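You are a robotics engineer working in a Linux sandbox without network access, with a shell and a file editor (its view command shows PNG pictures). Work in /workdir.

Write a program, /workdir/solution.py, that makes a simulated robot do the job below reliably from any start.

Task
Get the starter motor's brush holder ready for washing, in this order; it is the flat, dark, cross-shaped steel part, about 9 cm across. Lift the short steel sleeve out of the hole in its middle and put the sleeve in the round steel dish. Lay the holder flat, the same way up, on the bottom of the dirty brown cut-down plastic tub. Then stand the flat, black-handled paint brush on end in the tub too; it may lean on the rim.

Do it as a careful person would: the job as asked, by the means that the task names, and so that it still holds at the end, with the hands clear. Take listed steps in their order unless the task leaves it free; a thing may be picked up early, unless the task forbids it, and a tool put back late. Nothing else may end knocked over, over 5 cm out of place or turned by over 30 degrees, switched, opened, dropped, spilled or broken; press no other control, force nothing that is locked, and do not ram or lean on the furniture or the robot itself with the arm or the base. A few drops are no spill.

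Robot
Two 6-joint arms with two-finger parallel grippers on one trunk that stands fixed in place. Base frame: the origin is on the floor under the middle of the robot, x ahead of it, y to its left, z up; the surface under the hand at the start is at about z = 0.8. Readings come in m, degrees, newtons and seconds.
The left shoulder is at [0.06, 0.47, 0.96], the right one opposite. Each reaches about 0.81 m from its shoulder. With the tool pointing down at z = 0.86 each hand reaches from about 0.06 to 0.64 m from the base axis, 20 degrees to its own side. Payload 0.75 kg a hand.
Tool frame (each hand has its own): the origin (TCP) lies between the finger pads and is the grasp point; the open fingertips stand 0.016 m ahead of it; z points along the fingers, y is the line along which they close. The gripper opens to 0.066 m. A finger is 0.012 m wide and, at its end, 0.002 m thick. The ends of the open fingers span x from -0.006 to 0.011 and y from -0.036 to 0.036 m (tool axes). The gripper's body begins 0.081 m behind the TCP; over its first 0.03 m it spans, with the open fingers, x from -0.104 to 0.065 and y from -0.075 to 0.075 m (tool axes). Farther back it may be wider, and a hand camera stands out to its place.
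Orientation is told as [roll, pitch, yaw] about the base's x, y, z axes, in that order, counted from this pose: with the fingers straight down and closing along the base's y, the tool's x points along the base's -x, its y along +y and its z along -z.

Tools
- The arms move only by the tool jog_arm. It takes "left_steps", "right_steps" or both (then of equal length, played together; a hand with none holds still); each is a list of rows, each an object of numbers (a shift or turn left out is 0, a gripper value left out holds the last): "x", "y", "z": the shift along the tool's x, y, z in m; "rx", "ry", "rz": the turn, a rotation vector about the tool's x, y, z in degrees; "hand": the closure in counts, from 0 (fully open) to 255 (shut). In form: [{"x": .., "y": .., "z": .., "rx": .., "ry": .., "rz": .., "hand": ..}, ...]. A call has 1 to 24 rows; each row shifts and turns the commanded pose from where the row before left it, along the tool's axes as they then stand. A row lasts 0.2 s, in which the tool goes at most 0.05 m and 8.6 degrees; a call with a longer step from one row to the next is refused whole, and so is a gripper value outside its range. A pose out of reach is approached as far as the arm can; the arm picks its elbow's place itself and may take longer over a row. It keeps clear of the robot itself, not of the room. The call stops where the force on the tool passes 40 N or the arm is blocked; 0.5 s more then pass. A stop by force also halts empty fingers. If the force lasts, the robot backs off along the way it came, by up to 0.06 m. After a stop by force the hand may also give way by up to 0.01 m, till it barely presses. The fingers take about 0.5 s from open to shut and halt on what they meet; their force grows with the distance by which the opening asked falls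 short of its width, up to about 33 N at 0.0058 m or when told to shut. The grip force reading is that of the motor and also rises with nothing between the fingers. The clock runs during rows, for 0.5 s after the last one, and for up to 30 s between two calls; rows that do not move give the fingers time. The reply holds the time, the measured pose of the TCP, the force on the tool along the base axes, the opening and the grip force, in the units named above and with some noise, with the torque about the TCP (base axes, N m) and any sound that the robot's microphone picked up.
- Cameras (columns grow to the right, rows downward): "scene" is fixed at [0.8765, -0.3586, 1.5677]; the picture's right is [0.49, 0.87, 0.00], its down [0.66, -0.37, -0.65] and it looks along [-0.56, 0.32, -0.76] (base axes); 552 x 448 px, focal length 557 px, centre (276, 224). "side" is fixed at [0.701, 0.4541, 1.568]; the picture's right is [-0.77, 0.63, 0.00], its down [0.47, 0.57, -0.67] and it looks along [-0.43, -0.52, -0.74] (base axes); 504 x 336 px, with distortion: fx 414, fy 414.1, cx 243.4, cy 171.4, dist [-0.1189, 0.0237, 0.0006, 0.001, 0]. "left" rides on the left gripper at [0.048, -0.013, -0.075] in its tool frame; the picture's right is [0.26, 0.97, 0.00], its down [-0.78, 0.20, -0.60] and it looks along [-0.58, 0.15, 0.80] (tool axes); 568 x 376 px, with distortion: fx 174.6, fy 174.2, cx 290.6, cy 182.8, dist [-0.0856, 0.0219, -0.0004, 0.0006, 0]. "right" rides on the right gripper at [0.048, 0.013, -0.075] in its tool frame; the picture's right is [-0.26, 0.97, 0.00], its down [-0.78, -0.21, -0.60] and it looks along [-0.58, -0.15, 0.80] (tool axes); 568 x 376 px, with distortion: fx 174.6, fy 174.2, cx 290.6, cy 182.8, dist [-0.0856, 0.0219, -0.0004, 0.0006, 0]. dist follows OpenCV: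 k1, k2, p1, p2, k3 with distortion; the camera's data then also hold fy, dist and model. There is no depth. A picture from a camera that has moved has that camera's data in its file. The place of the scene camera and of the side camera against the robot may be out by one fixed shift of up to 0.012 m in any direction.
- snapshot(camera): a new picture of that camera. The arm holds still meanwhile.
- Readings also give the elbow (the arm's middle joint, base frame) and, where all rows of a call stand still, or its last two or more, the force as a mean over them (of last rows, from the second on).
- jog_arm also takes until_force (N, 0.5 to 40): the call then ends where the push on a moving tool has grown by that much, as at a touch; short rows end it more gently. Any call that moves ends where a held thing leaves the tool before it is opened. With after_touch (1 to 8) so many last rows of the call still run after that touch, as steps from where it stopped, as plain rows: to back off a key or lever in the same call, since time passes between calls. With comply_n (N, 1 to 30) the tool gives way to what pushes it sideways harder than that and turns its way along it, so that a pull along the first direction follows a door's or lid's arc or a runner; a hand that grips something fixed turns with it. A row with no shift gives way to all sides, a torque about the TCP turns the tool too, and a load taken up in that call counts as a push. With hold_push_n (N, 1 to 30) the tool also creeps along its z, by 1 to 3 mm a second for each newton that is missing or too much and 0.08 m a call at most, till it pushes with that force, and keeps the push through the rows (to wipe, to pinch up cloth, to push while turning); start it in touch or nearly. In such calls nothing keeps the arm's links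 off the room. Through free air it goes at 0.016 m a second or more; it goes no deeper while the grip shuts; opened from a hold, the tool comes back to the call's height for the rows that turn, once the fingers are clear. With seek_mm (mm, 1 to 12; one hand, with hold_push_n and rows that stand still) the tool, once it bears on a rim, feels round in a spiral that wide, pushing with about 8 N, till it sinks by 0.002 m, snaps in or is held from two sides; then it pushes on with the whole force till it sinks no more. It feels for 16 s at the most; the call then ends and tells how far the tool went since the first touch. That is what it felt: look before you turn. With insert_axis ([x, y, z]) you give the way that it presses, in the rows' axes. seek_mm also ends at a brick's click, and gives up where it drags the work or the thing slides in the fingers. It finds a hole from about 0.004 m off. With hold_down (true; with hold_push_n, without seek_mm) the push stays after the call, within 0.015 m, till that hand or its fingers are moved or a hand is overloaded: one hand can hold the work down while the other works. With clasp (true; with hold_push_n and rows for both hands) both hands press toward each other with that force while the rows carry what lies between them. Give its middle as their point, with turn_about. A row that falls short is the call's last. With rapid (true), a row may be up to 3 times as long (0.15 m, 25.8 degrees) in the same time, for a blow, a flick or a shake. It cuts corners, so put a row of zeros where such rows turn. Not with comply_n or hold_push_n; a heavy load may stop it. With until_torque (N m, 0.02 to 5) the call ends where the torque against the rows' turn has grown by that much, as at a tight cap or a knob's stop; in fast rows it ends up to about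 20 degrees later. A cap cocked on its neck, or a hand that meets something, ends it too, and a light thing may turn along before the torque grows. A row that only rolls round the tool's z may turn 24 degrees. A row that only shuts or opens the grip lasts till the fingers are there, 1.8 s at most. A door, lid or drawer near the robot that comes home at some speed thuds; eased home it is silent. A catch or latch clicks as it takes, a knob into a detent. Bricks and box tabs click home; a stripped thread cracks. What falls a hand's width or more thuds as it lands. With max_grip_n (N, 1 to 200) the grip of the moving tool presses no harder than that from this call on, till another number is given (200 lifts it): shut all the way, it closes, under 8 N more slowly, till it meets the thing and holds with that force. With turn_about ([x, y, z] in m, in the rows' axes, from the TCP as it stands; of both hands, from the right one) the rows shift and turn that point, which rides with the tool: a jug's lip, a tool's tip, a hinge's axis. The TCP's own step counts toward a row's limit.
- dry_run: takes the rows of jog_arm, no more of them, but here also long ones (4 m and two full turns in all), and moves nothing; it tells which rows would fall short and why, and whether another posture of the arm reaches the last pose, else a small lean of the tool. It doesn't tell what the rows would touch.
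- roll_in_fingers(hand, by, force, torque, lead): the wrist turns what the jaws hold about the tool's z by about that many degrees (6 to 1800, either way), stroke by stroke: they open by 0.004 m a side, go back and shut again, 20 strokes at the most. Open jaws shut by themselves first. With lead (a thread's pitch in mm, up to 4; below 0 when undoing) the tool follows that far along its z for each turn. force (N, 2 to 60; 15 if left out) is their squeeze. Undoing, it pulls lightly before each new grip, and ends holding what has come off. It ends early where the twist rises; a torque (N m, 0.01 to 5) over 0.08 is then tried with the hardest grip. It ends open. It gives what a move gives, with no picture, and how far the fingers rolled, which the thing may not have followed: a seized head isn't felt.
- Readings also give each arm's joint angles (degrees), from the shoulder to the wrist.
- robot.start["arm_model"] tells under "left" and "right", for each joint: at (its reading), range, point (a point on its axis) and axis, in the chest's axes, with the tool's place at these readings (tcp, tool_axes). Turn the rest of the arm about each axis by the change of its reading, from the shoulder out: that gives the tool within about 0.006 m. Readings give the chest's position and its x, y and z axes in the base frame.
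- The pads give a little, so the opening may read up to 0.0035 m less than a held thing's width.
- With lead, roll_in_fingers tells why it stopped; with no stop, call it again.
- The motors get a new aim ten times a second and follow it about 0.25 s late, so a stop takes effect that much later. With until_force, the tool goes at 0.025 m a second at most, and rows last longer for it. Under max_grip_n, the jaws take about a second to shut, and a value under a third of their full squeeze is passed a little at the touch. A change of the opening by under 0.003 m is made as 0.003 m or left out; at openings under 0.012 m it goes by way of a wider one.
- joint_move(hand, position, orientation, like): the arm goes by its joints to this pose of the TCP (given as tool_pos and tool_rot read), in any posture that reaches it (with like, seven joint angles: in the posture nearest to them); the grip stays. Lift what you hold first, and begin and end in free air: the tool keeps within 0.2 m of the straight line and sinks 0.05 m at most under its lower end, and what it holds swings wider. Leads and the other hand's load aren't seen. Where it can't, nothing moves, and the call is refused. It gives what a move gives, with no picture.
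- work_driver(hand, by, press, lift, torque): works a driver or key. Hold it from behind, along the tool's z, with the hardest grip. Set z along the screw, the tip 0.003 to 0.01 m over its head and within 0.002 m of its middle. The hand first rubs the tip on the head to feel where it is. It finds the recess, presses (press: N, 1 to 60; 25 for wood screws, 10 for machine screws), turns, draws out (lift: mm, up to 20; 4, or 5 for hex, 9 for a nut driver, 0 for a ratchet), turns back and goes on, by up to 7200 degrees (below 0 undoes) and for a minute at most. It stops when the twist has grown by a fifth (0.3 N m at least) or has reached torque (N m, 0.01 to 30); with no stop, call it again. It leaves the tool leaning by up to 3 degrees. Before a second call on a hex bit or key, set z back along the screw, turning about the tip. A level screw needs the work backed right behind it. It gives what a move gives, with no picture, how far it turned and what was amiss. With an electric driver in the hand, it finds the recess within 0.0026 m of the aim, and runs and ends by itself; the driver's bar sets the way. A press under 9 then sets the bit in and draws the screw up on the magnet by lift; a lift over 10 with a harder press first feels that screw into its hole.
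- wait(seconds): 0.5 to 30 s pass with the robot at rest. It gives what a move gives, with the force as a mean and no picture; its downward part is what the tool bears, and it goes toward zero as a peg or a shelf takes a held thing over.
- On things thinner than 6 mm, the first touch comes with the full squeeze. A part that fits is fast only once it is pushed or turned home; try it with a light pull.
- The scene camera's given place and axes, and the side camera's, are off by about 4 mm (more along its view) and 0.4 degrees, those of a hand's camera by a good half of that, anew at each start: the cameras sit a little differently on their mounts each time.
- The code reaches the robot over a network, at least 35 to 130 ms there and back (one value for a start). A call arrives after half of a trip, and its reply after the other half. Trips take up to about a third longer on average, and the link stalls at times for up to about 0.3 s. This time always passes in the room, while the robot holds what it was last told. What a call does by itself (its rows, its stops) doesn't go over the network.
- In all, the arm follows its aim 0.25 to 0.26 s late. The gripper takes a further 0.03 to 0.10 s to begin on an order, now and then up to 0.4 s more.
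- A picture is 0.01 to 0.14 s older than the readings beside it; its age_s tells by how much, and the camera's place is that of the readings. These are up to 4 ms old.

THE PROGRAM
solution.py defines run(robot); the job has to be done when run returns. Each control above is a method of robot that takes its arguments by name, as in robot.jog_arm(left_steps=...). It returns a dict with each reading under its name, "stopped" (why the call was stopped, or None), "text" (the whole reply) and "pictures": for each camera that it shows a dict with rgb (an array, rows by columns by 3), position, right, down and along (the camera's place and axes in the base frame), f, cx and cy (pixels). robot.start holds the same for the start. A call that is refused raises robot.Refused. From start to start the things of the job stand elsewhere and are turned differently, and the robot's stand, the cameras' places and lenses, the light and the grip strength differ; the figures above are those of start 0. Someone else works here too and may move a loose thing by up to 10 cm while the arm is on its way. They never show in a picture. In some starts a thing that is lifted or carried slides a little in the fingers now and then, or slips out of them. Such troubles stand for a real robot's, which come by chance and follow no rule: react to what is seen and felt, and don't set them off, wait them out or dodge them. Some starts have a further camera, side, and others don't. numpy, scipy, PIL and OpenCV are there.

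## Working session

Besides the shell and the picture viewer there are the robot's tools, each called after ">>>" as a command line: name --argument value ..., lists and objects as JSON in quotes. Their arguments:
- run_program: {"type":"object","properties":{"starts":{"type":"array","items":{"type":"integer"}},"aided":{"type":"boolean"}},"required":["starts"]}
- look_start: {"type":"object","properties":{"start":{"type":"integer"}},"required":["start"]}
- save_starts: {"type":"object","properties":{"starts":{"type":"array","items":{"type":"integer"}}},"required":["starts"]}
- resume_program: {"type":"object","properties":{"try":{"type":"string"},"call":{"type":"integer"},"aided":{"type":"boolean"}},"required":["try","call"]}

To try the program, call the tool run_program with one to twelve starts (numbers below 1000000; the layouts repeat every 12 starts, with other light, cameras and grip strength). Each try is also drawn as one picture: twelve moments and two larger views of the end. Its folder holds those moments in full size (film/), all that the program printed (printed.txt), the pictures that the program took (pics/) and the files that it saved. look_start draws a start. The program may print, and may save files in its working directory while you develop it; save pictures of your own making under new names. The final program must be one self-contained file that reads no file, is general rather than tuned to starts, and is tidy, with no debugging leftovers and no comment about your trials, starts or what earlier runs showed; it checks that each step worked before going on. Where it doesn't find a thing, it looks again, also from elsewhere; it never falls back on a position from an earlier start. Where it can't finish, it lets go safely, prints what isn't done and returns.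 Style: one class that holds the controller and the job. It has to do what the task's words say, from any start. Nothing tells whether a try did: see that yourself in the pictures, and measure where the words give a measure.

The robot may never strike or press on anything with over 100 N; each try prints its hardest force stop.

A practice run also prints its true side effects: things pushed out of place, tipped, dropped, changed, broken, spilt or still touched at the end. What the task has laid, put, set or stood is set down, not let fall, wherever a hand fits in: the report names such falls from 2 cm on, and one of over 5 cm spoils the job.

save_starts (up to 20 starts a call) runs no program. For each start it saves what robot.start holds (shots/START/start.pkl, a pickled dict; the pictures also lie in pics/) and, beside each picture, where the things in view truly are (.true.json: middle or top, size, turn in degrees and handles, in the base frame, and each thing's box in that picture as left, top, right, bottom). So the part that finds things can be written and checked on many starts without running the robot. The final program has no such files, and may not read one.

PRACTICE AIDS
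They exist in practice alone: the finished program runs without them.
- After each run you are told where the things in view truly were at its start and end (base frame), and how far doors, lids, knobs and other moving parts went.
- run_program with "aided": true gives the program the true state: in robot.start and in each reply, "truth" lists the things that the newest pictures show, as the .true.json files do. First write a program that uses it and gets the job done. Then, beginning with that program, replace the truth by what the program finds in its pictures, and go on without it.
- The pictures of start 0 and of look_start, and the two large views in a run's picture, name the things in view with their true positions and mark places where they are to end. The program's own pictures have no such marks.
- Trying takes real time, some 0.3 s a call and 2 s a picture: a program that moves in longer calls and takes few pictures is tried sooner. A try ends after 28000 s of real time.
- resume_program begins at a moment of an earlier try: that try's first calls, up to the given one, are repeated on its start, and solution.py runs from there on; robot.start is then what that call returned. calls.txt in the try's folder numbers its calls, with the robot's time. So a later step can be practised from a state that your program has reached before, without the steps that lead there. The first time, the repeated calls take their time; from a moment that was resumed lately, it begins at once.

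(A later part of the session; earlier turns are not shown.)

>>> run_program --starts '[0]' --aided true

```text
start 0: the program ran to its end; ended at 47 s after 38 calls; force stops 0; side effects: none; picture: runs/004_start0/film.png
truly, at the start (base frame, m): keeper sleeve middle [0.41, -0.05, 0.809], turned -90.0 degrees; dish top [0.421, 0.183, 0.814], turned -64.0 degrees; brush holder middle [0.41, -0.05, 0.806], turned -90.0 degrees; wash tub top [0.55, -0.03, 0.804], turned -90.0 degrees; paint brush middle [0.438, -0.294, 0.806], turned -6.0 degrees; cut-down tub middle [0.55, -0.03, 0.837], turned -90.0 degrees; steel parts dish middle [0.421, 0.183, 0.821], turned -64.0 degrees; scrap of emery cloth middle [0.662, -0.215, 0.806], its own corners [[0.646, -0.172, 0.805], [0.642, -0.257, 0.807], [0.679, -0.258, 0.806], [0.682, -0.174, 0.807]], 94% lying open
truly, at the end (base frame, m): keeper sleeve middle [0.421, 0.187, 0.823], turned -44.0 degrees; dish top [0.421, 0.183, 0.814], turned -64.0 degrees; brush holder middle [0.409, -0.046, 0.806], turned -90.0 degrees; wash tub top [0.55, -0.03, 0.804], turned -90.0 degrees; paint brush middle [0.438, -0.294, 0.806], turned -6.0 degrees; cut-down tub middle [0.55, -0.03, 0.837], turned -90.0 degrees; steel parts dish middle [0.421, 0.183, 0.821], turned -64.0 degrees
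truly, parts that move: centre plate turns from 0 (shut) to 360 (open) degrees: 0 at the start, 0 to 0 on the way, 0 at the end; shift fork turns from 0 (shut) to 22 (open) degrees: -0 at the start, -0 to -0 on the way, -0 at the end; drive pinion slides from 0 (shut) to 15 (open) mm: -0 at the start, -0 to -0 on the way, -0 at the end
459 0.0 
   see holder 0.64/0.98 [409.6 -51.5 796.1] yaw -88.7 slope 2.0
tip in holder [ 0.7  0.5 10.8]
press      t22 err [ 0.2 -2.3  6.8] [-0.2 -0.8 -0.1] dq [ 0.  -0.6  0.2  0.3 -0.2 -0. ] q3 50 F [8.9, -12.1, 13.1] w 0.0462 0.7 
   see holder 0.64/0.98 [409.6 -52.  795.9] yaw -88.6 slope 2.0
tip in holder [1.6 0.3 9.1]
ease       t24 err [0.7 0.1 1. ] [-0.1  0.1  0.1] dq [-0.   0.1 -0.4 -0.2  0.3 -0.1] q3 49 F [-17.0, 22.7, 2.6] w 0.0462 0.1 
   see holder 0.63/0.96 [409.8 -50.2 796.1] yaw -89.0 slope 1.8
tip in holder [1.6 0.4 8.9]
   grip 0 -> 0.0297 12.5 
    TRUE keeper sleeve [0.411, -0.05, 0.809] yaw -90.0 tilt 0 [0.8, 0.818]
    TRUE brush holder [0.412, -0.05, 0.806] yaw -90.0 tilt 0 [0.8, 0.813]
lift       t30 err [ -2.7   1.5 -10.3] [ 0.1  0.5 -0.1] dq [ 0.2  0.3  1.2 -0.2 -1.   0.1] q3 48 F [2.0, -2.7, -8.0] w 0.0294 15.1 
   see holder 0.61/0.88 [409.7 -47.1 796.3] yaw -88.7 slope 2.3
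    TRUE keeper sleeve [0.408, -0.046, 0.83] yaw -91.0 tilt 1 [0.821, 0.84]
    TRUE brush holder [0.409, -0.046, 0.806] yaw -90.0 tilt 0 [0.8, 0.813]
lift       t32 err [-1.3  0.9 -9.8] [ 0.5  0.7 -0. ] dq [ 0.   0.8  0.2 -0.  -0.2 -0.1] q3 41 F [-1.7, 1.9, -8.1] w 0.0294 15.6 
    TRUE keeper sleeve [0.408, -0.048, 0.881] yaw -91.0 tilt 1 [0.871, 0.89]
    TRUE brush holder [0.409, -0.046, 0.806] yaw -90.0 tilt 0 [0.8, 0.813]
dish       t34 err [-2.2 -0.5  3. ] [ 0.2 -0.9  0. ] dq [ 0.1 -0.9  0.8  0.6 -0.8 -0.5] q3 106 F [13.2, -11.9, -2.0] w 0.0294 15.8 
   see dish 0.58/0.83 [422.5 183.7 798. ] yaw -0.0 slope 2.2
low        t36 err [-1.2  0.4  1.4] [ 0.4 -0.5 -0.3] dq [-0.1 -0.4  0.5  0.9 -0.4 -0.6] q3 109 F [2.7, -0.8, 6.6] w 0.0294 16.0 
   see dish 0.55/0.69 [422.7 182.4 795. ] yaw 0.0 slope 1.5
    TRUE keeper sleeve [0.421, 0.188, 0.836] yaw -45.0 tilt 0 [0.827, 0.845]
down       t39 err [-1.9 -1.3  7.9] [ 0.1 -0.8  0.2] dq [ 0.2 -1.3  0.6  0.3 -0.1 -0.3] q3 109 F [-11.5, 7.0, 14.7] w 0.0297 16.4 
    TRUE keeper sleeve [0.421, 0.187, 0.823] yaw -44.0 tilt 0 [0.814, 0.832]
   grip 0.045 -> 0.0444 0.0 
up         t43 err [-0.3  1.2  0.3] [-0.3 -0.5 -0.2] dq [ 0.  -0.4  0.7 -0.3 -0.8  0.3] q3 104 F [0.2, 0.2, -8.1] w 0.0444 0.1 
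   see sleeve 0.77/0.69 [418.1 185.6 819.9] yaw -0.0 slope 2.9
    TRUE keeper sleeve [0.421, 0.187, 0.823] yaw -44.0 tilt 0 [0.814, 0.832]
park       t46 err [0.7 2.9 2.5] [ 0.1 -1.7 -0.5] dq [-0.8 -1.2  0.5  0.1 -0.9 -0.4] q3 117 F [10.8, -4.9, 3.6] w 0.0444 0.0 
[-0.3 -0.5  0.2  0.  -0.4 -0.9] [-0.2  1.6  0.3  0.7 -0.2  0.2]
```

```bash
cd /workdir; d=$(ls -d runs/* | tail -1); cat $d/printed.txt; ls $d/pics/*.png | xargs -n1 basename | tr '\n' ' '
```

```text
cal 0.9154929577464789 [ 46.2 -13.6 -93.7]
cal 0.9295774647887324 [ 45.3  13.7 -93. ]
park       t3 err [-0.8  0.9  2.6] [-0.6 -1.  -0.2] dq [-0.2 -0.8  0.1  0.5 -0.3 -0.4] q3 116 F [11.1, 4.8, 5.7] w 0.066 0.1 
above      t6 err [ 0.5  0.5 -2.8] [0.1 0.3 0.1] dq [-0.   0.4 -0.4 -0.1  0.2 -0.2] q3 41 F [-17.4, 23.1, -1.4] w 0.0459 0.1 
   see holder 0.86/1.00 [412.8 -48.2 795.8] yaw -88.1 slope 2.3
near       t9 err [0.6 0.3 0.9] [0.1 0.1 0.1] dq [-0.1  0.1 -0.3 -0.   0.3 -0.1] q3 47 F [5.1, -3.6, 5.2] w 0.0459 0.1 
   see holder 0.84/1.00 [410.6 -50.5 796.4] yaw -88.4 slope 2.6
fix        t10 err [ 0.3  0.3 -0.7] [-0.1 -0.  -0.4] dq [-0.1  0.1  0.   0.  -0.   0.3] q3 47 F [0.0, 1.1, -0.2] w 0.0459 0.1 
fix        t11 err [-1.5 -0.6 -0.6] [ 0.   0.1 -0.1] dq [ 0.1  0.1 -0.1 -0.1  0.1  0.3] q3 47 F [-1.1, 1.5, -4.5] w 0.0459 0.1 
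fix        t12 err [ 0.6 -0.6  0.3] [-0.1 -0.2 -0.1] dq [ 0.  -0.   0.   0.  -0.3  0. ] q3 47 F [10.6, -16.1, -1.6] w 0.0459 0.1 
fix        t14 err [-1.   0.9 -0.4] [ 0.3  0.2 -0. ] dq [ 0.  -0.   0.   0.   0.4  0. ] q3 47 F [-2.6, 4.4, -2.0] w 0.0459 0.1 
nearer     t16 err [-0.5 -0.3 -0.1] [ 0.1  0.2 -0.1] dq [ 0.1  0.2 -0.5 -0.1  0.5  0.2] q3 47 F [2.3, -1.4, 4.6] w 0.0459 0.1 
   see holder 0.84/1.00 [410.3 -51.2 796.1] yaw -88.6 slope 2.2
fix        t17 err [ 0.6  1.4 -5.3] [-0.   0.3 -0.1] dq [-0.1  0.3  0.3 -0.2 -0.5  0.1] q3 49 F [18.3, -24.3, -2.5] w 0.0459 0.0 
fix        t18 err [-0.6  0.5 -2.2] [0.2 0.2 0.1] dq [ 0.   0.3 -0.4 -0.1  0.4 -0. ] q3 48 F [0.3, -0.2, -5.8] w 0.0459 0.0 
in         t20 err [-0.2 -0.9  2.9] [-0.2 -0.3  0.1] dq [ 0.1 -0.3  0.1 -0.1 -0.1  0. ] q3 49 F [3.0, -4.1, 7.5] w 0.0459 0.0 
   see holder 0.64/0.98 [409.6 -51.5 796.1] yaw -88.7 slope 2.0
tip in holder [ 0.7  0.5 10.8]
press      t22 err [ 0.2 -2.3  6.8] [-0.2 -0.8 -0.1] dq [ 0.  -0.6  0.2  0.3 -0.2 -0. ] q3 50 F [8.9, -12.1, 13.1] w 0.0462 0.7 
   see holder 0.64/0.98 [409.6 -52.  795.9] yaw -88.6 slope 2.0
tip in holder [1.6 0.3 9.1]
ease       t24 err [0.7 0.1 1. ] [-0.1  0.1  0.1] dq [-0.   0.1 -0.4 -0.2  0.3 -0.1] q3 49 F [-17.0, 22.7, 2.6] w 0.0462 0.1 
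   see holder 0.63/0.96 [409.8 -50.2 796.1] yaw -89.0 slope 1.8
tip in holder [1.6 0.4 8.9]
   grip 0 -> 0.0297 12.5 
    TRUE keeper sleeve [0.411, -0.05, 0.809] yaw -90.0 tilt 0 [0.8, 0.818]
    TRUE brush holder [0.412, -0.05, 0.806] yaw -90.0 tilt 0 [0.8, 0.813]
lift       t30 err [ -2.7   1.5 -10.3] [ 0.1  0.5 -0.1] dq [ 0.2  0.3  1.2 -0.2 -1.   0.1] q3 48 F [2.0, -2.7, -8.0] w 0.0294 15.1 
   see holder 0.61/0.88 [409.7 -47.1 796.3] yaw -88.7 slope 2.3
    TRUE keeper sleeve [0.408, -0.046, 0.83] yaw -91.0 tilt 1 [0.821, 0.84]
    TRUE brush holder [0.409, -0.046, 0.806] yaw -90.0 tilt 0 [0.8, 0.813]
lift       t32 err [-1.3  0.9 -9.8] [ 0.5  0.7 -0. ] dq [ 0.   0.8  0.2 -0.  -0.2 -0.1] q3 41 F [-1.7, 1.9, -8.1] w 0.0294 15.6 
    TRUE keeper sleeve [0.408, -0.048, 0.881] yaw -91.0 tilt 1 [0.871, 0.89]
    TRUE brush holder [0.409, -0.046, 0.806] yaw -90.0 tilt 0 [0.8, 0.813]
dish       t34 err [-2.2 -0.5  3. ] [ 0.2 -0.9  0. ] dq [ 0.1 -0.9  0.8  0.6 -0.8 -0.5] q3 106 F [13.2, -11.9, -2.0] w 0.0294 15.8 
   see dish 0.58/0.83 [422.5 183.7 798. ] yaw -0.0 slope 2.2
low        t36 err [-1.2  0.4  1.4] [ 0.4 -0.5 -0.3] dq [-0.1 -0.4  0.5  0.9 -0.4 -0.6] q3 109 F [2.7, -0.8, 6.6] w 0.0294 16.0 
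   see dish 0.55/0.69 [422.7 182.4 795. ] yaw 0.0 slope 1.5
    TRUE keeper sleeve [0.421, 0.188, 0.836] yaw -45.0 tilt 0 [0.827, 0.845]
down       t39 err [-1.9 -1.3  7.9] [ 0.1 -0.8  0.2] dq [ 0.2 -1.3  0.6  0.3 -0.1 -0.3] q3 109 F [-11.5, 7.0, 14.7] w 0.0297 16.4 
    TRUE keeper sleeve [0.421, 0.187, 0.823] yaw -44.0 tilt 0 [0.814, 0.832]
   grip 0.045 -> 0.0444 0.0 
up         t43 err [-0.3  1.2  0.3] [-0.3 -0.5 -0.2] dq [ 0.  -0.4  0.7 -0.3 -0.8  0.3] q3 104 F [0.2, 0.2, -8.1] w 0.0444 0.1 
   see sleeve 0.77/0.69 [418.1 185.6 819.9] yaw -0.0 slope 2.9
    TRUE keeper sleeve [0.421, 0.187, 0.823] yaw -44.0 tilt 0 [0.814, 0.832]
park       t46 err [0.7 2.9 2.5] [ 0.1 -1.7 -0.5] dq [-0.8 -1.2  0.5  0.1 -0.9 -0.4] q3 117 F [10.8, -4.9, 3.6] w 0.0444 0.0 
[-0.3 -0.5  0.2  0.  -0.4 -0.9] [-0.2  1.6  0.3  0.7 -0.2  0.2]
000_left.png 000_right.png 000_scene.png 000_side.png 004_left.png 006_left.png 013_left.png 018_left.png 020_left.png 023_left.png 025_left.png 028_left.png 030_left.png 031_scene.png 033_left.png 035_left.png 038_left.png 041_left.png 044_scene.png 045_side.png 
```

```bash
cd /workdir && ls -la . src dev runs && cat src/00_head.py src/10_init.py src/20_arm.py
```

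```text
.:
total 60
drwxr-xr-x  8 agent agent  4096 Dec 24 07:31 .
drwxr-xr-x 22 root  root   4096 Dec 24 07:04 ..
drwxr-xr-x  2 agent agent  4096 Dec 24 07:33 dev
drwxr-xr-x  2 agent agent  4096 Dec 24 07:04 pics
drwxr-xr-x  5 agent agent  4096 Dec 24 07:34 runs
drwxr-xr-x 22 agent agent  4096 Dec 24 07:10 shots
-rw-r--r--  1 agent agent 24968 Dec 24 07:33 solution.py
drwxr-xr-x  2 agent agent  4096 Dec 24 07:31 src
drwxr-xr-x  3 agent agent  4096 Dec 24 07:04 start0

dev:
total 116
drwxr-xr-x 2 agent agent  4096 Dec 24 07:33 .
drwxr-xr-x 8 agent agent  4096 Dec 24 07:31 ..
-rw-r--r-- 1 agent agent   484 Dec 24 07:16 an1.py
-rw-r--r-- 1 agent agent   617 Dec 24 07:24 an2.py
-rw-r--r-- 1 agent agent  2158 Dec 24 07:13 base.py
-rwxr-xr-x 1 agent agent   186 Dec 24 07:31 build.sh
-rw-r--r-- 1 agent agent  1220 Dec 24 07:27 clear.py
-rw-r--r-- 1 agent agent 21550 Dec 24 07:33 core.py
-rw-r--r-- 1 agent agent   694 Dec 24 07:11 crop.py
-rw-r--r-- 1 agent agent  1774 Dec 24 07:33 dbg.py
-rw-r--r-- 1 agent agent  1254 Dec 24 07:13 e1.py
-rw-r--r-- 1 agent agent  2414 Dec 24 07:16 e2.py
-rw-r--r-- 1 agent agent  1644 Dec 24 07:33 e3.py
-rw-r--r-- 1 agent agent  1577 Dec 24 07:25 fing.py
-rw-r--r-- 1 agent agent  2581 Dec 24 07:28 fitf.py
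-rw-r--r-- 1 agent agent  3231 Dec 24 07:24 fith.py
-rw-r--r-- 1 agent agent  1245 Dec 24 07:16 kin.py
-rw-r--r-- 1 agent agent   717 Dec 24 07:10 lst.py
-rw-r--r-- 1 agent agent   904 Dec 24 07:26 mnt.py
-rw-r--r-- 1 agent agent   762 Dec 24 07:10 mont.py
-rw-r--r-- 1 agent agent   856 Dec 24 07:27 scal.py
-rw-r--r-- 1 agent agent  1423 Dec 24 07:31 t_scene.py
-rw-r--r-- 1 agent agent  1723 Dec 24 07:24 vis.py
-rw-r--r-- 1 agent agent   368 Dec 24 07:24 zm.py

runs:
total 20
drwxr-xr-x 5 agent agent 4096 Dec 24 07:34 .
drwxr-xr-x 8 agent agent 4096 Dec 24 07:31 ..
drwxr-xr-x 4 agent agent 4096 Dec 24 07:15 002_start0
drwxr-xr-x 4 agent agent 4096 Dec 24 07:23 003_start0
drwxr-xr-x 4 agent agent 4096 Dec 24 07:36 004_start0

src:
total 36
drwxr-xr-x 2 agent agent  4096 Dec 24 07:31 .
drwxr-xr-x 8 agent agent  4096 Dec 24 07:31 ..
-rw-r--r-- 1 agent agent  3560 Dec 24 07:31 00_head.py
-rw-r--r-- 1 agent agent   292 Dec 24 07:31 10_init.py
-rw-r--r-- 1 agent agent  6016 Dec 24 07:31 20_arm.py
-rw-r--r-- 1 agent agent 11682 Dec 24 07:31 30_vision.py
"""Get a starter motor's brush holder ready for washing.

The sleeve goes from the holder into the steel dish, the holder into the tub, and the paint
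brush is stood in the tub after it. Things are found by matching their edges: roughly in the
fixed cameras, then exactly in the camera of the hand that is about to touch them, which
cancels the error of that arm's readings. Poses are 4 x 4 matrices in the base frame, lengths
are in metres and angles in degrees. A hand's pose is that of the point between its finger tips.
"""
from types import SimpleNamespace

import cv2
import numpy as np
from scipy import ndimage
from scipy.spatial.transform import Rotation

TABLE = 0.8
BENCH = (0.20, 0.72, -0.52, 0.46)       # x and y range in which things are looked for
SIDE = {"left": -1, "right": 1}
JOINTS = [0, 1, 3, 4, 5, 6]             # the readings that belong to real joints
TIPS = np.array([0.0035, 0.0, 0.016])   # the finger tips in the tool frame
OPEN = 0.066

SLEEVE = SimpleNamespace(radius=0.015, wall=0.0026, height=0.018)
HOLDER = SimpleNamespace(inner=0.0152, outer=0.0368, half=0.0086, wall=0.0016, height=0.0128)
TUB = SimpleNamespace(radius=0.0555, height=0.074, floor=0.004, floor_radius=0.053)
DISH = SimpleNamespace(radius=0.0745, height=0.042, floor=0.013, floor_radius=0.062)
BRUSH = SimpleNamespace(length=0.197, width=0.042, thickness=0.013, handle=0.014)


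def shift(x=0.0, y=0.0, z=0.0):
    pose = np.eye(4)
    pose[:3, 3] = x, y, z
    return pose


def turn(axes, *angles):
    """Turns about the named axes, each about the axis as the turns before left it."""
    pose = np.eye(4)
    pose[:3, :3] = Rotation.from_euler(axes.upper(), np.squeeze(angles), degrees=True).as_matrix()
    return pose


def nudge(step):
    """The pose for a shift and a rotation vector."""
    pose = shift(*step[:3])
    pose[:3, :3] = Rotation.from_rotvec(step[3:], degrees=True).as_matrix()
    return pose


def between(first, second):
    """The shift and rotation vector from one pose to another, in the first one's axes."""
    change = np.linalg.inv(first) @ second
    return np.r_[change[:3, 3], Rotation.from_matrix(change[:3, :3]).as_rotvec(degrees=True)]


def apply(pose, points):
    return np.asarray(points) @ pose[:3, :3].T + pose[:3, 3]


def bearing(vector):
    return np.degrees(np.arctan2(vector[1], vector[0]))


def wrap(angle):
    return (angle + 180) % 360 - 180


def slope(pose):
    """How far a pose's z axis is from upright."""
    return np.degrees(np.arccos(np.clip(pose[2, 2], -1, 1)))


def pointing(heading, tilt):
    """A hand that points down, with its fingers swung forward along the heading by tilt."""
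    return turn("zy", heading, 180 - tilt)


def line(start, end, count, width=0.0):
    """Samples of an edge, as rows of point, direction and width (above 0 for a bright strip)."""
    start, end = np.array(start, float), np.array(end, float)
    along = (end - start) / np.linalg.norm(end - start)
    return np.array([np.r_[point, along, width] for point in np.linspace(start, end, count)])


def ring(radius, height, count, width=0.0):
    angles = np.linspace(0, 2 * np.pi, count, endpoint=False)
    return np.array([[radius * np.cos(a), radius * np.sin(a), height, -np.sin(a), np.cos(a), 0, width]
                     for a in angles])


def placed(pose, edges):
    return np.c_[apply(pose, edges[:, :3]), edges[:, 3:6] @ pose[:3, :3].T, edges[:, 6]]


class Unfinished(Exception):
    """A step of the job cannot be completed."""


class WashJob:
    """Controls both arms and does the job."""

    def __init__(self, robot):
        self.robot = robot
        self.reading = robot.start
        self.shapes = self.make_shapes()
        self.arms = {name: self.make_arm(name) for name in SIDE}
        self.fixed_cameras = [name for name in robot.start["pictures"] if name not in SIDE]

    # ---------------------------------------------------------------- arms

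    def make_arm(self, name):
        start = self.robot.start
        model = start["arm_model"][name]
        shoulder, elbow, wrist = (np.array(model["point"][i]) for i in (1, 3, 5))
        upper = np.linalg.norm(elbow - shoulder)
        arm = SimpleNamespace(
            name=name, side=SIDE[name], shoulder=shoulder + start["chest position"], upper=upper,
            crank=np.degrees(np.arccos((elbow - shoulder)[2] / upper)) - model["at"][1],
            fore=np.linalg.norm(wrist - elbow),
            to_tips=TIPS + [0, 0, np.linalg.norm(model["tcp"] - wrist)],
            limits=np.array(model["range"])[JOINTS],
            lag_up=np.array([-0.2, -0.55, -0.6, -0.1, -0.05, -0.3]),
            lag_down=np.array([0.1, 1.7, 0.1, 0.2, 0.55, 0.3]),
            way=np.zeros(6), grip=OPEN)
        arm.aim = self.joints(arm)
        arm.given_mount = np.linalg.inv(self.hand(arm)) @ self.camera_pose(start["pictures"][name])
        arm.mount = arm.given_mount.copy()
        return arm

    def hand(self, arm):
        """The hand's pose as it is read."""
        roll, pitch, yaw = self.reading[f"{arm.name}_tool_rot"]
        return shift(*self.reading[f"{arm.name}_tool_pos"]) @ turn("zyx", yaw, pitch, roll) \
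            @ turn("y", 180) @ shift(*TIPS)

    def joints(self, arm):
        return np.array(self.reading[f"{arm.name}_joint angles"], float)[JOINTS]

    def width(self, arm):
        return self.reading[f"{arm.name}_width"]

    @staticmethod
    def forward(arm, q):
        waist = shift(*arm.shoulder) @ turn("z", arm.side * q[0])
        elbow = waist @ turn("y", q[1] + arm.crank) @ shift(z=arm.upper) @ turn("y", q[2] - arm.crank)
        return elbow @ shift(z=arm.fore) @ turn("zyz", arm.side * q[3], q[4], arm.side * q[5]) \
            @ shift(*arm.to_tips)

    @staticmethod
    def inverse(arm, pose):
        """The joint angles for a hand pose, elbow up; beyond its reach the arm is stretched."""
        wrist = apply(pose, -arm.to_tips) - arm.shoulder
        cosine = (wrist @ wrist - arm.upper ** 2 - arm.fore ** 2) / (2 * arm.upper * arm.fore)
        bend = np.arccos(np.clip(cosine, -1, 1))
        upper = np.arctan2(np.hypot(*wrist[:2]), wrist[2]) \
            - np.arctan2(arm.fore * np.sin(bend), arm.upper + arm.fore * np.cos(bend))
        upper, bend = np.degrees([upper, bend])
        rest = turn("zy", bearing(wrist), upper + bend).T @ pose
        return np.array([arm.side * bearing(wrist), upper - arm.crank, bend + arm.crank,
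                         arm.side * bearing(rest[:2, 2]), slope(rest),
                         arm.side * bearing([-rest[2, 0], rest[2, 1]])])

    def drive(self, arm, path, opening=None, **options):
        """Lead the joints along a path, each aimed ahead by what its friction holds it back."""
        before = self.joints(arm)
        path = np.array(path, float)
        steps = np.diff(np.vstack([before, path]), axis=0)
        way, aims = arm.way.copy(), []
        for index, (q, step) in enumerate(zip(path, steps)):
            ahead = path[min(index + 1, len(path) - 1)] - (q - step)
            way = np.where(np.abs(ahead) > 0.06, np.sign(ahead), way if index else 0)
            lag = (arm.lag_up + arm.lag_down + way * (arm.lag_up - arm.lag_down)) / 2
            if index == 0:
                aims.append(before - lag)
            aims.append(q - lag)
        self.send(arm, aims + aims[-1:], opening, **options)
        after = self.joints(arm)
        if not self.reading["stopped"]:
            moved = (after - before) * way > 0.15
            moved |= np.abs(steps).sum(0) > 4
            moved &= np.abs(after - path[-1]) < 1.0
            for lag, sign in ((arm.lag_up, 1), (arm.lag_down, -1)):
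                lag += np.where(moved & (way == sign), 0.5 * (after - arm.aim - lag), 0)
        arm.way = way

    def send(self, arm, aims, opening=None, **options):
        """Turn joint aims into rows of jog_arm and play them."""
        rows, last = [], self.forward(arm, arm.aim) @ shift(*-TIPS)
        for aim in aims:
            goal = self.forward(arm, aim) @ shift(*-TIPS)
            step = between(last, goal)
            count = int(max(np.linalg.norm(step[:3]) / 0.048, np.linalg.norm(step[3:]) / 8.4)) + 1
            for left in range(count, 0, -1):
                step = between(last, goal) / left
                rows.append(dict(zip(("x", "y", "z", "rx", "ry", "rz"), map(float, step))))
                last = last @ nudge(step)
        if opening is not None:
            arm.grip = opening
            rows[0]["hand"] = float(np.clip(255 * (1 - opening / OPEN), 0, 255))
        arm.aim = np.array(aims[-1])
        for first in range(0, len(rows), 24):
            self.reading = self.robot.jog_arm(**{f"{arm.name}_steps": rows[first:first + 24]}, **options)
            if self.reading["stopped"]:
                arm.aim = self.joints(arm)
                break

    def straight(self, arm, goal, pace=0.02, **options):
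        """Move the hand along a straight line, by pace in each row."""
        start = self.forward(arm, self.joints(arm))
        step = between(start, goal)
        count = int(max(np.linalg.norm(step[:3]) / pace, np.linalg.norm(step[3:]) / 5)) + 1
        path = [self.inverse(arm, start @ nudge(step * k / count)) for k in range(1, count + 1)]
        self.drive(arm, path, **options)

    def swing(self, arm, goal, pace=0.035, **options):
        """Move the hand through free air with all joints turning evenly."""
        start, end = self.joints(arm), self.inverse(arm, goal)
        poses = [self.forward(arm, q) for q in np.linspace(start, end, 7)]
        steps = np.array([between(a, b) for a, b in zip(poses, poses[1:])])
        count = int(6 * max(np.linalg.norm(steps[:, :3], axis=1).max() / pace,
                            np.linalg.norm(steps[:, 3:], axis=1).max() / 7.5)) + 1
        self.drive(arm, np.linspace(start, end, count + 1)[1:], **options)
```

```bash
cd /workdir && cat src/30_vision.py && cat dev/build.sh dev/dbg.py dev/e3.py
```

```text
    # ---------------------------------------------------------------- vision

    @staticmethod
    def make_shapes():
        """The edges of each thing; its origin lies in the middle of what it stands on."""
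        side, end, top = HOLDER.half - HOLDER.wall / 2, HOLDER.outer - HOLDER.wall / 2, HOLDER.height
        box = np.vstack([line((0.018, y, top), (end - 0.002, y, top), 8, HOLDER.wall) for y in (-side, side)]
                        + [line((end, 0.002 - side, top), (end, side - 0.002, top), 6, HOLDER.wall)])
        outline = [((-0.090, 0.0075), (-0.030, 0.0062), 16), ((-0.022, 0.008), (0.001, 0.0185), 8),
                   ((0.007, 0.020), (0.013, 0.020), 3), ((0.019, 0.021), (0.050, 0.021), 10)]
        brush = [line((a[0], s * a[1], 0.011), (b[0], s * b[1], 0.011), count)
                 for a, b, count in outline for s in (-1, 1)]
        brush += [line((x, -half, 0.012), (x, half, 0.012), count)
                  for x, half, count in ((-0.0985, 0.003, 3), (0.0155, 0.018, 10), (0.0535, 0.018, 6))]
        return {
            "holder": np.vstack([placed(turn("z", angle), box) for angle in (0, 90, 180, 270)]),
            "sleeve": ring(SLEEVE.radius - SLEEVE.wall / 2, SLEEVE.height, 36, SLEEVE.wall),
            "tub": ring(TUB.radius, TUB.height, 90, 0.0016),
            "dish": ring(DISH.radius, DISH.height, 90),
            "brush": np.vstack(brush),
        }

    @staticmethod
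    def finger_edges(opening):
        """The edges of both fingers that their own camera sees."""
        edges = []
        for s in (-1, 1):
            def inner(x, lean, back):
                return x + lean * back, s * (opening / 2 + 0.1033 * back), -back

            def outer(back):
                return 0.0048 + 0.205 * back, s * (opening / 2 + 0.0024 + 0.429 * back), -back

            edges += [line(inner(-0.005, -0.363, 0.003), inner(-0.005, -0.363, 0.06), 20),
                      line(inner(-0.003, 0, 0), inner(0.003, 0, 0), 5),
                      line(inner(0.005, 0.193, 0.008), inner(0.005, 0.193, 0.045), 12),
                      line(outer(0.003), outer(0.036), 14),
                      line(inner(0.0052, -0.367, 0.026), inner(0.0052, -0.367, 0.057), 10),
                      line(inner(-0.0047, 0.195, 0.026), inner(-0.0047, 0.195, 0.047), 10)]
        return np.vstack(edges)

    @staticmethod
    def finger_corners(opening, s):
        """Sections of one finger from its tip to its root, four corners each."""
        sections = ((0, -0.005, 0.005, 0.0024), (0.05, -0.0235, 0.015, 0.024), (0.058, -0.026, 0.0235, 0.027),
                    (0.064, -0.028, 0.026, 0.028), (0.072, -0.029, 0.024, 0.028), (0.09, -0.023, 0.019, 0.028))
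        return np.array([[(x, s * (opening / 2 + y), -back) for x in (rear, front) for y in (0.1033 * back, thick)]
                         for back, rear, front, thick in sections])

    @staticmethod
    def camera_pose(picture):
        pose = shift(*picture["position"])
        axes = np.array([picture[key] for key in ("right", "down", "along")], float).T
        pose[:3, :3] = Rotation.from_matrix(axes).as_matrix()
        return pose

    def make_view(self, camera, picture):
        """A picture with its camera's pose and lens, and a mask of what the fingers leave free."""
        rgb = np.asarray(picture["rgb"], np.float32)
        view = SimpleNamespace(
            pose=self.camera_pose(picture), image=np.sqrt(rgb + 4), free=np.ones(rgb.shape[:2], np.uint8),
            focal=np.array([picture["f"], picture.get("fy", picture["f"])]),
            centre=np.array([picture["cx"], picture["cy"]]) - 0.5,
            lens=np.array(picture.get("dist", np.zeros(5)), float), hand=None)
        if camera in SIDE:
            arm = self.arms[camera]
            view.hand = view.pose @ np.linalg.inv(arm.given_mount)
            view.pose = view.hand @ arm.mount
            for s in (-1, 1):
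                corners = self.finger_corners(self.width(arm), s)
                for near, far in zip(corners, corners[1:]):
                    points = np.linspace(near, far, 6).reshape(-1, 3)
                    pixels, ahead = self.project(view, apply(view.hand, points))
                    if ahead.sum() > 2:
                        cv2.fillConvexPoly(view.free, cv2.convexHull(pixels[ahead].round().astype(np.int32)), 0)
            view.free[-len(rgb) // 4:] = 0
        view.free[[0, -1]] = view.free[:, [0, -1]] = 0
        view.free = cv2.erode(view.free, np.ones((5, 5), np.uint8))
        return view

    def look(self, camera):
        return self.make_view(camera, self.robot.snapshot(camera=camera)["pictures"][camera])

    @staticmethod
    def project(view, points):
        """The pixels of points, and which of the points lie within the lens's field."""
        local = (points - view.pose[:3, 3]) @ view.pose[:3, :3]
        ahead = local[..., 2] > np.hypot(local[..., 0], local[..., 1]) / 3
        x, y = (np.where(ahead, local[..., i] / np.maximum(local[..., 2], 1e-6), 3) for i in (0, 1))
        k1, k2, p1, p2, k3 = view.lens
        r = x * x + y * y
        gain = 1 + r * (k1 + r * (k2 + r * k3))
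        bent = np.stack([x * gain + 2 * p1 * x * y + p2 * (r + 2 * x * x),
                         y * gain + 2 * p2 * x * y + p1 * (r + 2 * y * y)], -1)
        return bent * view.focal + view.centre, ahead

    @staticmethod
    def sample(image, pixels, method=cv2.INTER_LINEAR):
        pixels = pixels.astype(np.float32)
        return cv2.remap(image, pixels[..., 0], pixels[..., 1], method)

    def shown(self, view, points):
        pixels, ahead = self.project(view, points)
        return ahead & (self.sample(view.free, pixels[None], cv2.INTER_NEAREST)[0] > 0)

    def search(self, view, edges, plane, area, yaws, cell, keep=3):
        """The poses on a plane at which a shape's edges run most like those in the picture."""
        margin = int(np.hypot(edges[:, 0], edges[:, 1]).max() / cell) + 2
        xs, ys = (np.arange(low - margin * cell, high + margin * cell, cell) for low, high in (area[:2], area[2:]))
        grid = apply(plane, np.stack(np.broadcast_arrays(xs[None], ys[:, None], np.median(edges[:, 2])), -1))
        pixels, ahead = self.project(view, grid)
        free = cv2.erode(self.sample(view.free, pixels, cv2.INTER_NEAREST) * ahead, np.ones((3, 3), np.uint8))
        if not free.any():
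            return []
        zoom = np.median(np.linalg.norm(np.diff(pixels, axis=1), axis=-1)[free[:, 1:] > 0])
        flat = self.sample(cv2.GaussianBlur(view.image, (0, 0), max(0.5, 0.5 * zoom)), pixels)
        gx, gy = cv2.Scharr(flat, -1, 1, 0), cv2.Scharr(flat, -1, 0, 1)
        xx, yy, xy = (cv2.GaussianBlur(part.sum(-1), (0, 0), 0.9) for part in (gx * gx, gy * gy, gx * gy))
        weight = free / (xx + yy + 3 * np.median((xx + yy)[free > 0]) + 1e-6)
        fields = np.stack([(yy - xx) * weight, -2 * xy * weight, free]).astype(np.float32)
        rows, columns = len(ys) - 2 * margin, len(xs) - 2 * margin
        best, best_yaw = np.full((rows, columns), -1, np.float32), np.zeros((rows, columns))
        for yaw in yaws:
            total, count = np.zeros((2, rows, columns), np.float32)
            for x, y, _, dx, dy, _, _ in placed(turn("z", yaw), edges):
                row, column = margin + int(round(y / cell)), margin + int(round(x / cell))
                part = fields[:, row:row + rows, column:column + columns]
                total += part[0] * np.float32(dx * dx - dy * dy) + part[1] * np.float32(2 * dx * dy)
                count += part[2]
            score = total / np.maximum(count, 0.7 * len(edges))
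            best_yaw[score > best] = yaw
            best = np.maximum(best, score)
        peaks = np.argwhere(best == ndimage.maximum_filter(best, 9))
        peaks = sorted(map(tuple, peaks), key=lambda peak: -best[peak])[:keep]
        return [(float(best[r, c]), plane @ shift(xs[margin + c], ys[margin + r]) @ turn("z", best_yaw[r, c]))
                for r, c in peaks]

    def match(self, view, edges, span):
        """For each edge sample: where it should be seen, its normal there, how far along that
        normal the picture's strongest such edge lies within span pixels, and its strength."""
        pixels = self.project(view, edges[:, :3])[0]
        along = self.project(view, edges[:, :3] + 1e-4 * edges[:, 3:6])[0] - pixels
        along /= np.linalg.norm(along, axis=1, keepdims=True) + 1e-12
        normal = along[:, ::-1] * [1, -1]
        thickness = view.focal[0] * edges[:, 6] / np.linalg.norm(edges[:, :3] - view.pose[:3, 3], axis=1)
        gap = np.where(edges[:, 6] > 0, np.maximum(1.6, 0.6 * thickness + 0.9), 0.8)[:, None]
        offsets = np.arange(-span, span + 0.01, 0.25)

        def profile(extra):
            points = pixels[:, None] + normal[:, None] * (offsets + extra)[..., None]
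            return sum(self.sample(view.image, points + k * along[:, None], cv2.INTER_CUBIC) for k in (-1.5, 0, 1.5)) / 3

        low, middle, high = profile(-gap), profile(0 * gap), profile(gap)
        strip = (middle - (low + high) / 2 - 0.25 * np.abs(high - low)).mean(-1)
        step = np.sqrt(((high - low) ** 2).mean(-1))
        response = ndimage.gaussian_filter1d(np.where(edges[:, 6:] > 0, strip, step), 2, axis=1)
        index = (response * (1 - 0.4 * (offsets / span) ** 2)).argmax(1)
        return pixels, normal, offsets[index], response[np.arange(len(edges)), index]

    def refine(self, view, edges, pose, sigma, spans=(4, 3, 2, 2, 1.5), rest=None):
        """Fit a shape's pose to a picture. sigma tells how far each of its six freedoms may
        plausibly lie from the pose rest. Gives the pose and the share of edges that were found."""
        rest = pose if rest is None else rest
        sigma = np.array(sigma, float)
        probes = np.diag([1e-4] * 3 + [0.05] * 3)
        for span in spans:
            seen = edges[self.shown(view, apply(pose, edges[:, :3]))]
            if len(seen) < 0.25 * len(edges):
                return pose, 0.0
            pixels, normal, offset, strength = self.match(view, placed(pose, seen), span)
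            slopes = np.array([((self.project(view, apply(pose @ nudge(probe), seen[:, :3]))[0] - pixels) * normal)
                               .sum(1) / probe.sum() for probe in probes]).T * sigma
            trust = np.clip(strength / (np.median(strength) + 1e-6), 0.01, 1) * min(1, 40 / len(seen))
            away, step = between(rest, pose) / sigma, np.zeros(6)
            for scale in (span, span / 2, 0.6, 0.5, 0.5):
                weights = trust / (0.16 * (1 + ((offset - slopes @ step) / scale) ** 2))
                step = np.linalg.solve(slopes.T * weights @ slopes + np.eye(6), slopes.T * weights @ offset - away)
            pose = pose @ nudge(step * sigma)
        offset = self.match(view, placed(pose, seen), 4)[2]
        return pose, float((np.abs(offset) <= 1).sum() / max(len(seen), 0.6 * len(edges)))

    def calibrate(self, arm, pictures):
        """Find where the hand's camera sits from how it sees its own open fingers."""
        edges = self.finger_edges(self.width(arm))
        views = [self.make_view(arm.name, picture) for picture in pictures]
        view = views[0]
        view.free[:] = 1
        view.image = np.mean([other.image for other in views], axis=0)
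        starts = [view.hand @ shift(x, y) for x in (-0.003, 0, 0.003) for y in (-0.003, 0, 0.003)]
        pose, share = max((self.refine(view, edges, start, [0.004] * 3 + [0.2] * 3, rest=view.hand)
                           for start in starts), key=lambda fit: fit[1])
        if share > 0.5:
            arm.mount = np.linalg.inv(pose) @ view.pose
        return share

#!/bin/bash
# build.sh [experiment file]
cd /workdir; cat src/*.py > dev/core.py; if [ -n "$1" ]; then cat dev/core.py dev/dbg.py "$1" > solution.py; else cp dev/core.py solution.py; fi


import pickle
np.set_printoptions(precision=1,suppress=True,linewidth=200)
def fmt(p): return f"{(p[:3,3]*1e3).round(1)} yaw {bearing(p[:2,0]):.1f} slope {slope(p):.1f}"
class Dev(WashJob):
    def truth(s,n):
        return {t['name']:t for t in s.robot.start['truth']}[n]
    def now(s,*names):
        for t in s.reading.get('truth',[]):
            if t['name'] in names: print('    TRUE',t['name'],t['centre'],'yaw',t['yaw'],'tilt',t.get('tilt'),t.get('foot_top_z'))
    def tpose(s,n):
        t=s.truth(n);return shift(*t['centre'][:2],TABLE)@turn('z',t['yaw'])
    def rep(s,arm,goal,tag=''):
        h=s.hand(arm);r=s.reading
        print(f"{tag:10s} t{r['time']:.0f} err {(h[:3,3]-goal[:3,3])*1e3} {between(goal,h)[3:]} dq {(s.joints(arm)-s.inverse(arm,goal)).round(1)} q3 {s.joints(arm)[2]:.0f} F {r[arm.name+'_contact_force']} w {s.width(arm)} {r[arm.name+'_finger_force']} {r['stopped'] or ''}")
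    def st(s,arm,goal,tag='',**k): s.straight(arm,goal,**k);s.rep(arm,goal,tag)
    def sw(s,arm,goal,tag='',**k): s.swing(arm,goal,**k);s.rep(arm,goal,tag)
    def trk(s,arm,name,guess,r=.02,yaws=range(-8,9,4),v=None,sig=(.02,.02,.006,3,3,10)):
        v=v or s.look(arm.name);c=[]
        for dz in(-.005,0,.005):
            c+=s.search(v,s.shapes[name],guess@shift(z=dz),(-r,r,-r,r),yaws,.0012,1)
        sc,p=max(c,key=lambda a:a[0]);p,sh=s.refine(v,s.shapes[name],p,sig)
        print('   see',name,f'{sc:.2f}/{sh:.2f}',fmt(p));return p
    def hold(s,arm,opening,n=4,**k):
        s.send(arm,[arm.aim]*n,opening,**k);print('   grip',opening,'->',s.width(arm),s.reading[arm.name+'_finger_force'],s.reading['stopped'] or '')
    def cal(s):
        for a in s.arms.values(): print('cal',s.calibrate(a,[s.robot.start['pictures'][a.name]]),a.mount[:3,3]*1e3)
def run(robot):
    s=Dev(robot);s.cal();L,R=s.arms['left'],s.arms['right']
    s.sw(R,shift(.28,-.40,1.03)@pointing(15,0),'park')
    H=s.tpose('brush holder')
    G=lambda z:H@shift(z=z)@pointing(0,20)
    s.sw(L,G(.09),'above',opening=0.046);H=s.trk(L,'holder',H)
    s.st(L,G(.035),'near',pace=.012);H=s.trk(L,'holder',H)
    for i in range(4): s.st(L,G(.035),'fix')
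    s.st(L,G(.022),'nearer',pace=.004);H=s.trk(L,'holder',H)
    for i in range(2): s.st(L,G(.022),'fix')
    s.st(L,G(.008),'in',pace=.003);H=s.trk(L,'holder',H);print('tip in holder',(np.linalg.inv(H)@s.hand(L))[:3,3]*1e3)
    s.st(L,G(.002),'press',pace=.003);H=s.trk(L,'holder',H);print('tip in holder',(np.linalg.inv(H)@s.hand(L))[:3,3]*1e3)
    s.st(L,G(.008),'ease',pace=.003);H=s.trk(L,'holder',H);print('tip in holder',(np.linalg.inv(H)@s.hand(L))[:3,3]*1e3)
    s.hold(L,0,6,max_grip_n=15);s.look('left');s.now('keeper sleeve','brush holder')
    s.st(L,G(.04),'lift',pace=.004);s.trk(L,'holder',H);s.now('keeper sleeve','brush holder')
    s.st(L,G(.09),'lift');s.look('left');s.look('scene');s.now('keeper sleeve','brush holder')
    D=s.tpose('steel parts dish');D=shift(*D[:3,3])
    P=lambda z:D@shift(z=z)@pointing(-45,20)
    s.sw(L,P(.09),'dish');D=s.trk(L,'dish',D,yaws=[0])
    s.st(L,P(.035),'low');D=s.trk(L,'dish',D,yaws=[0]);s.now('keeper sleeve')
    s.st(L,P(.015),'down',pace=.004);s.look('left');s.now('keeper sleeve')
    s.hold(L,.045);s.st(L,P(.09),'up');s.trk(L,'sleeve',D@shift(z=.013),yaws=[0]);s.now('keeper sleeve')
    s.sw(L,shift(.28,.40,1.03)@pointing(-15,0),'park')
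    print(L.lag_up,L.lag_down)
    s.look('scene');s.look('side')
```

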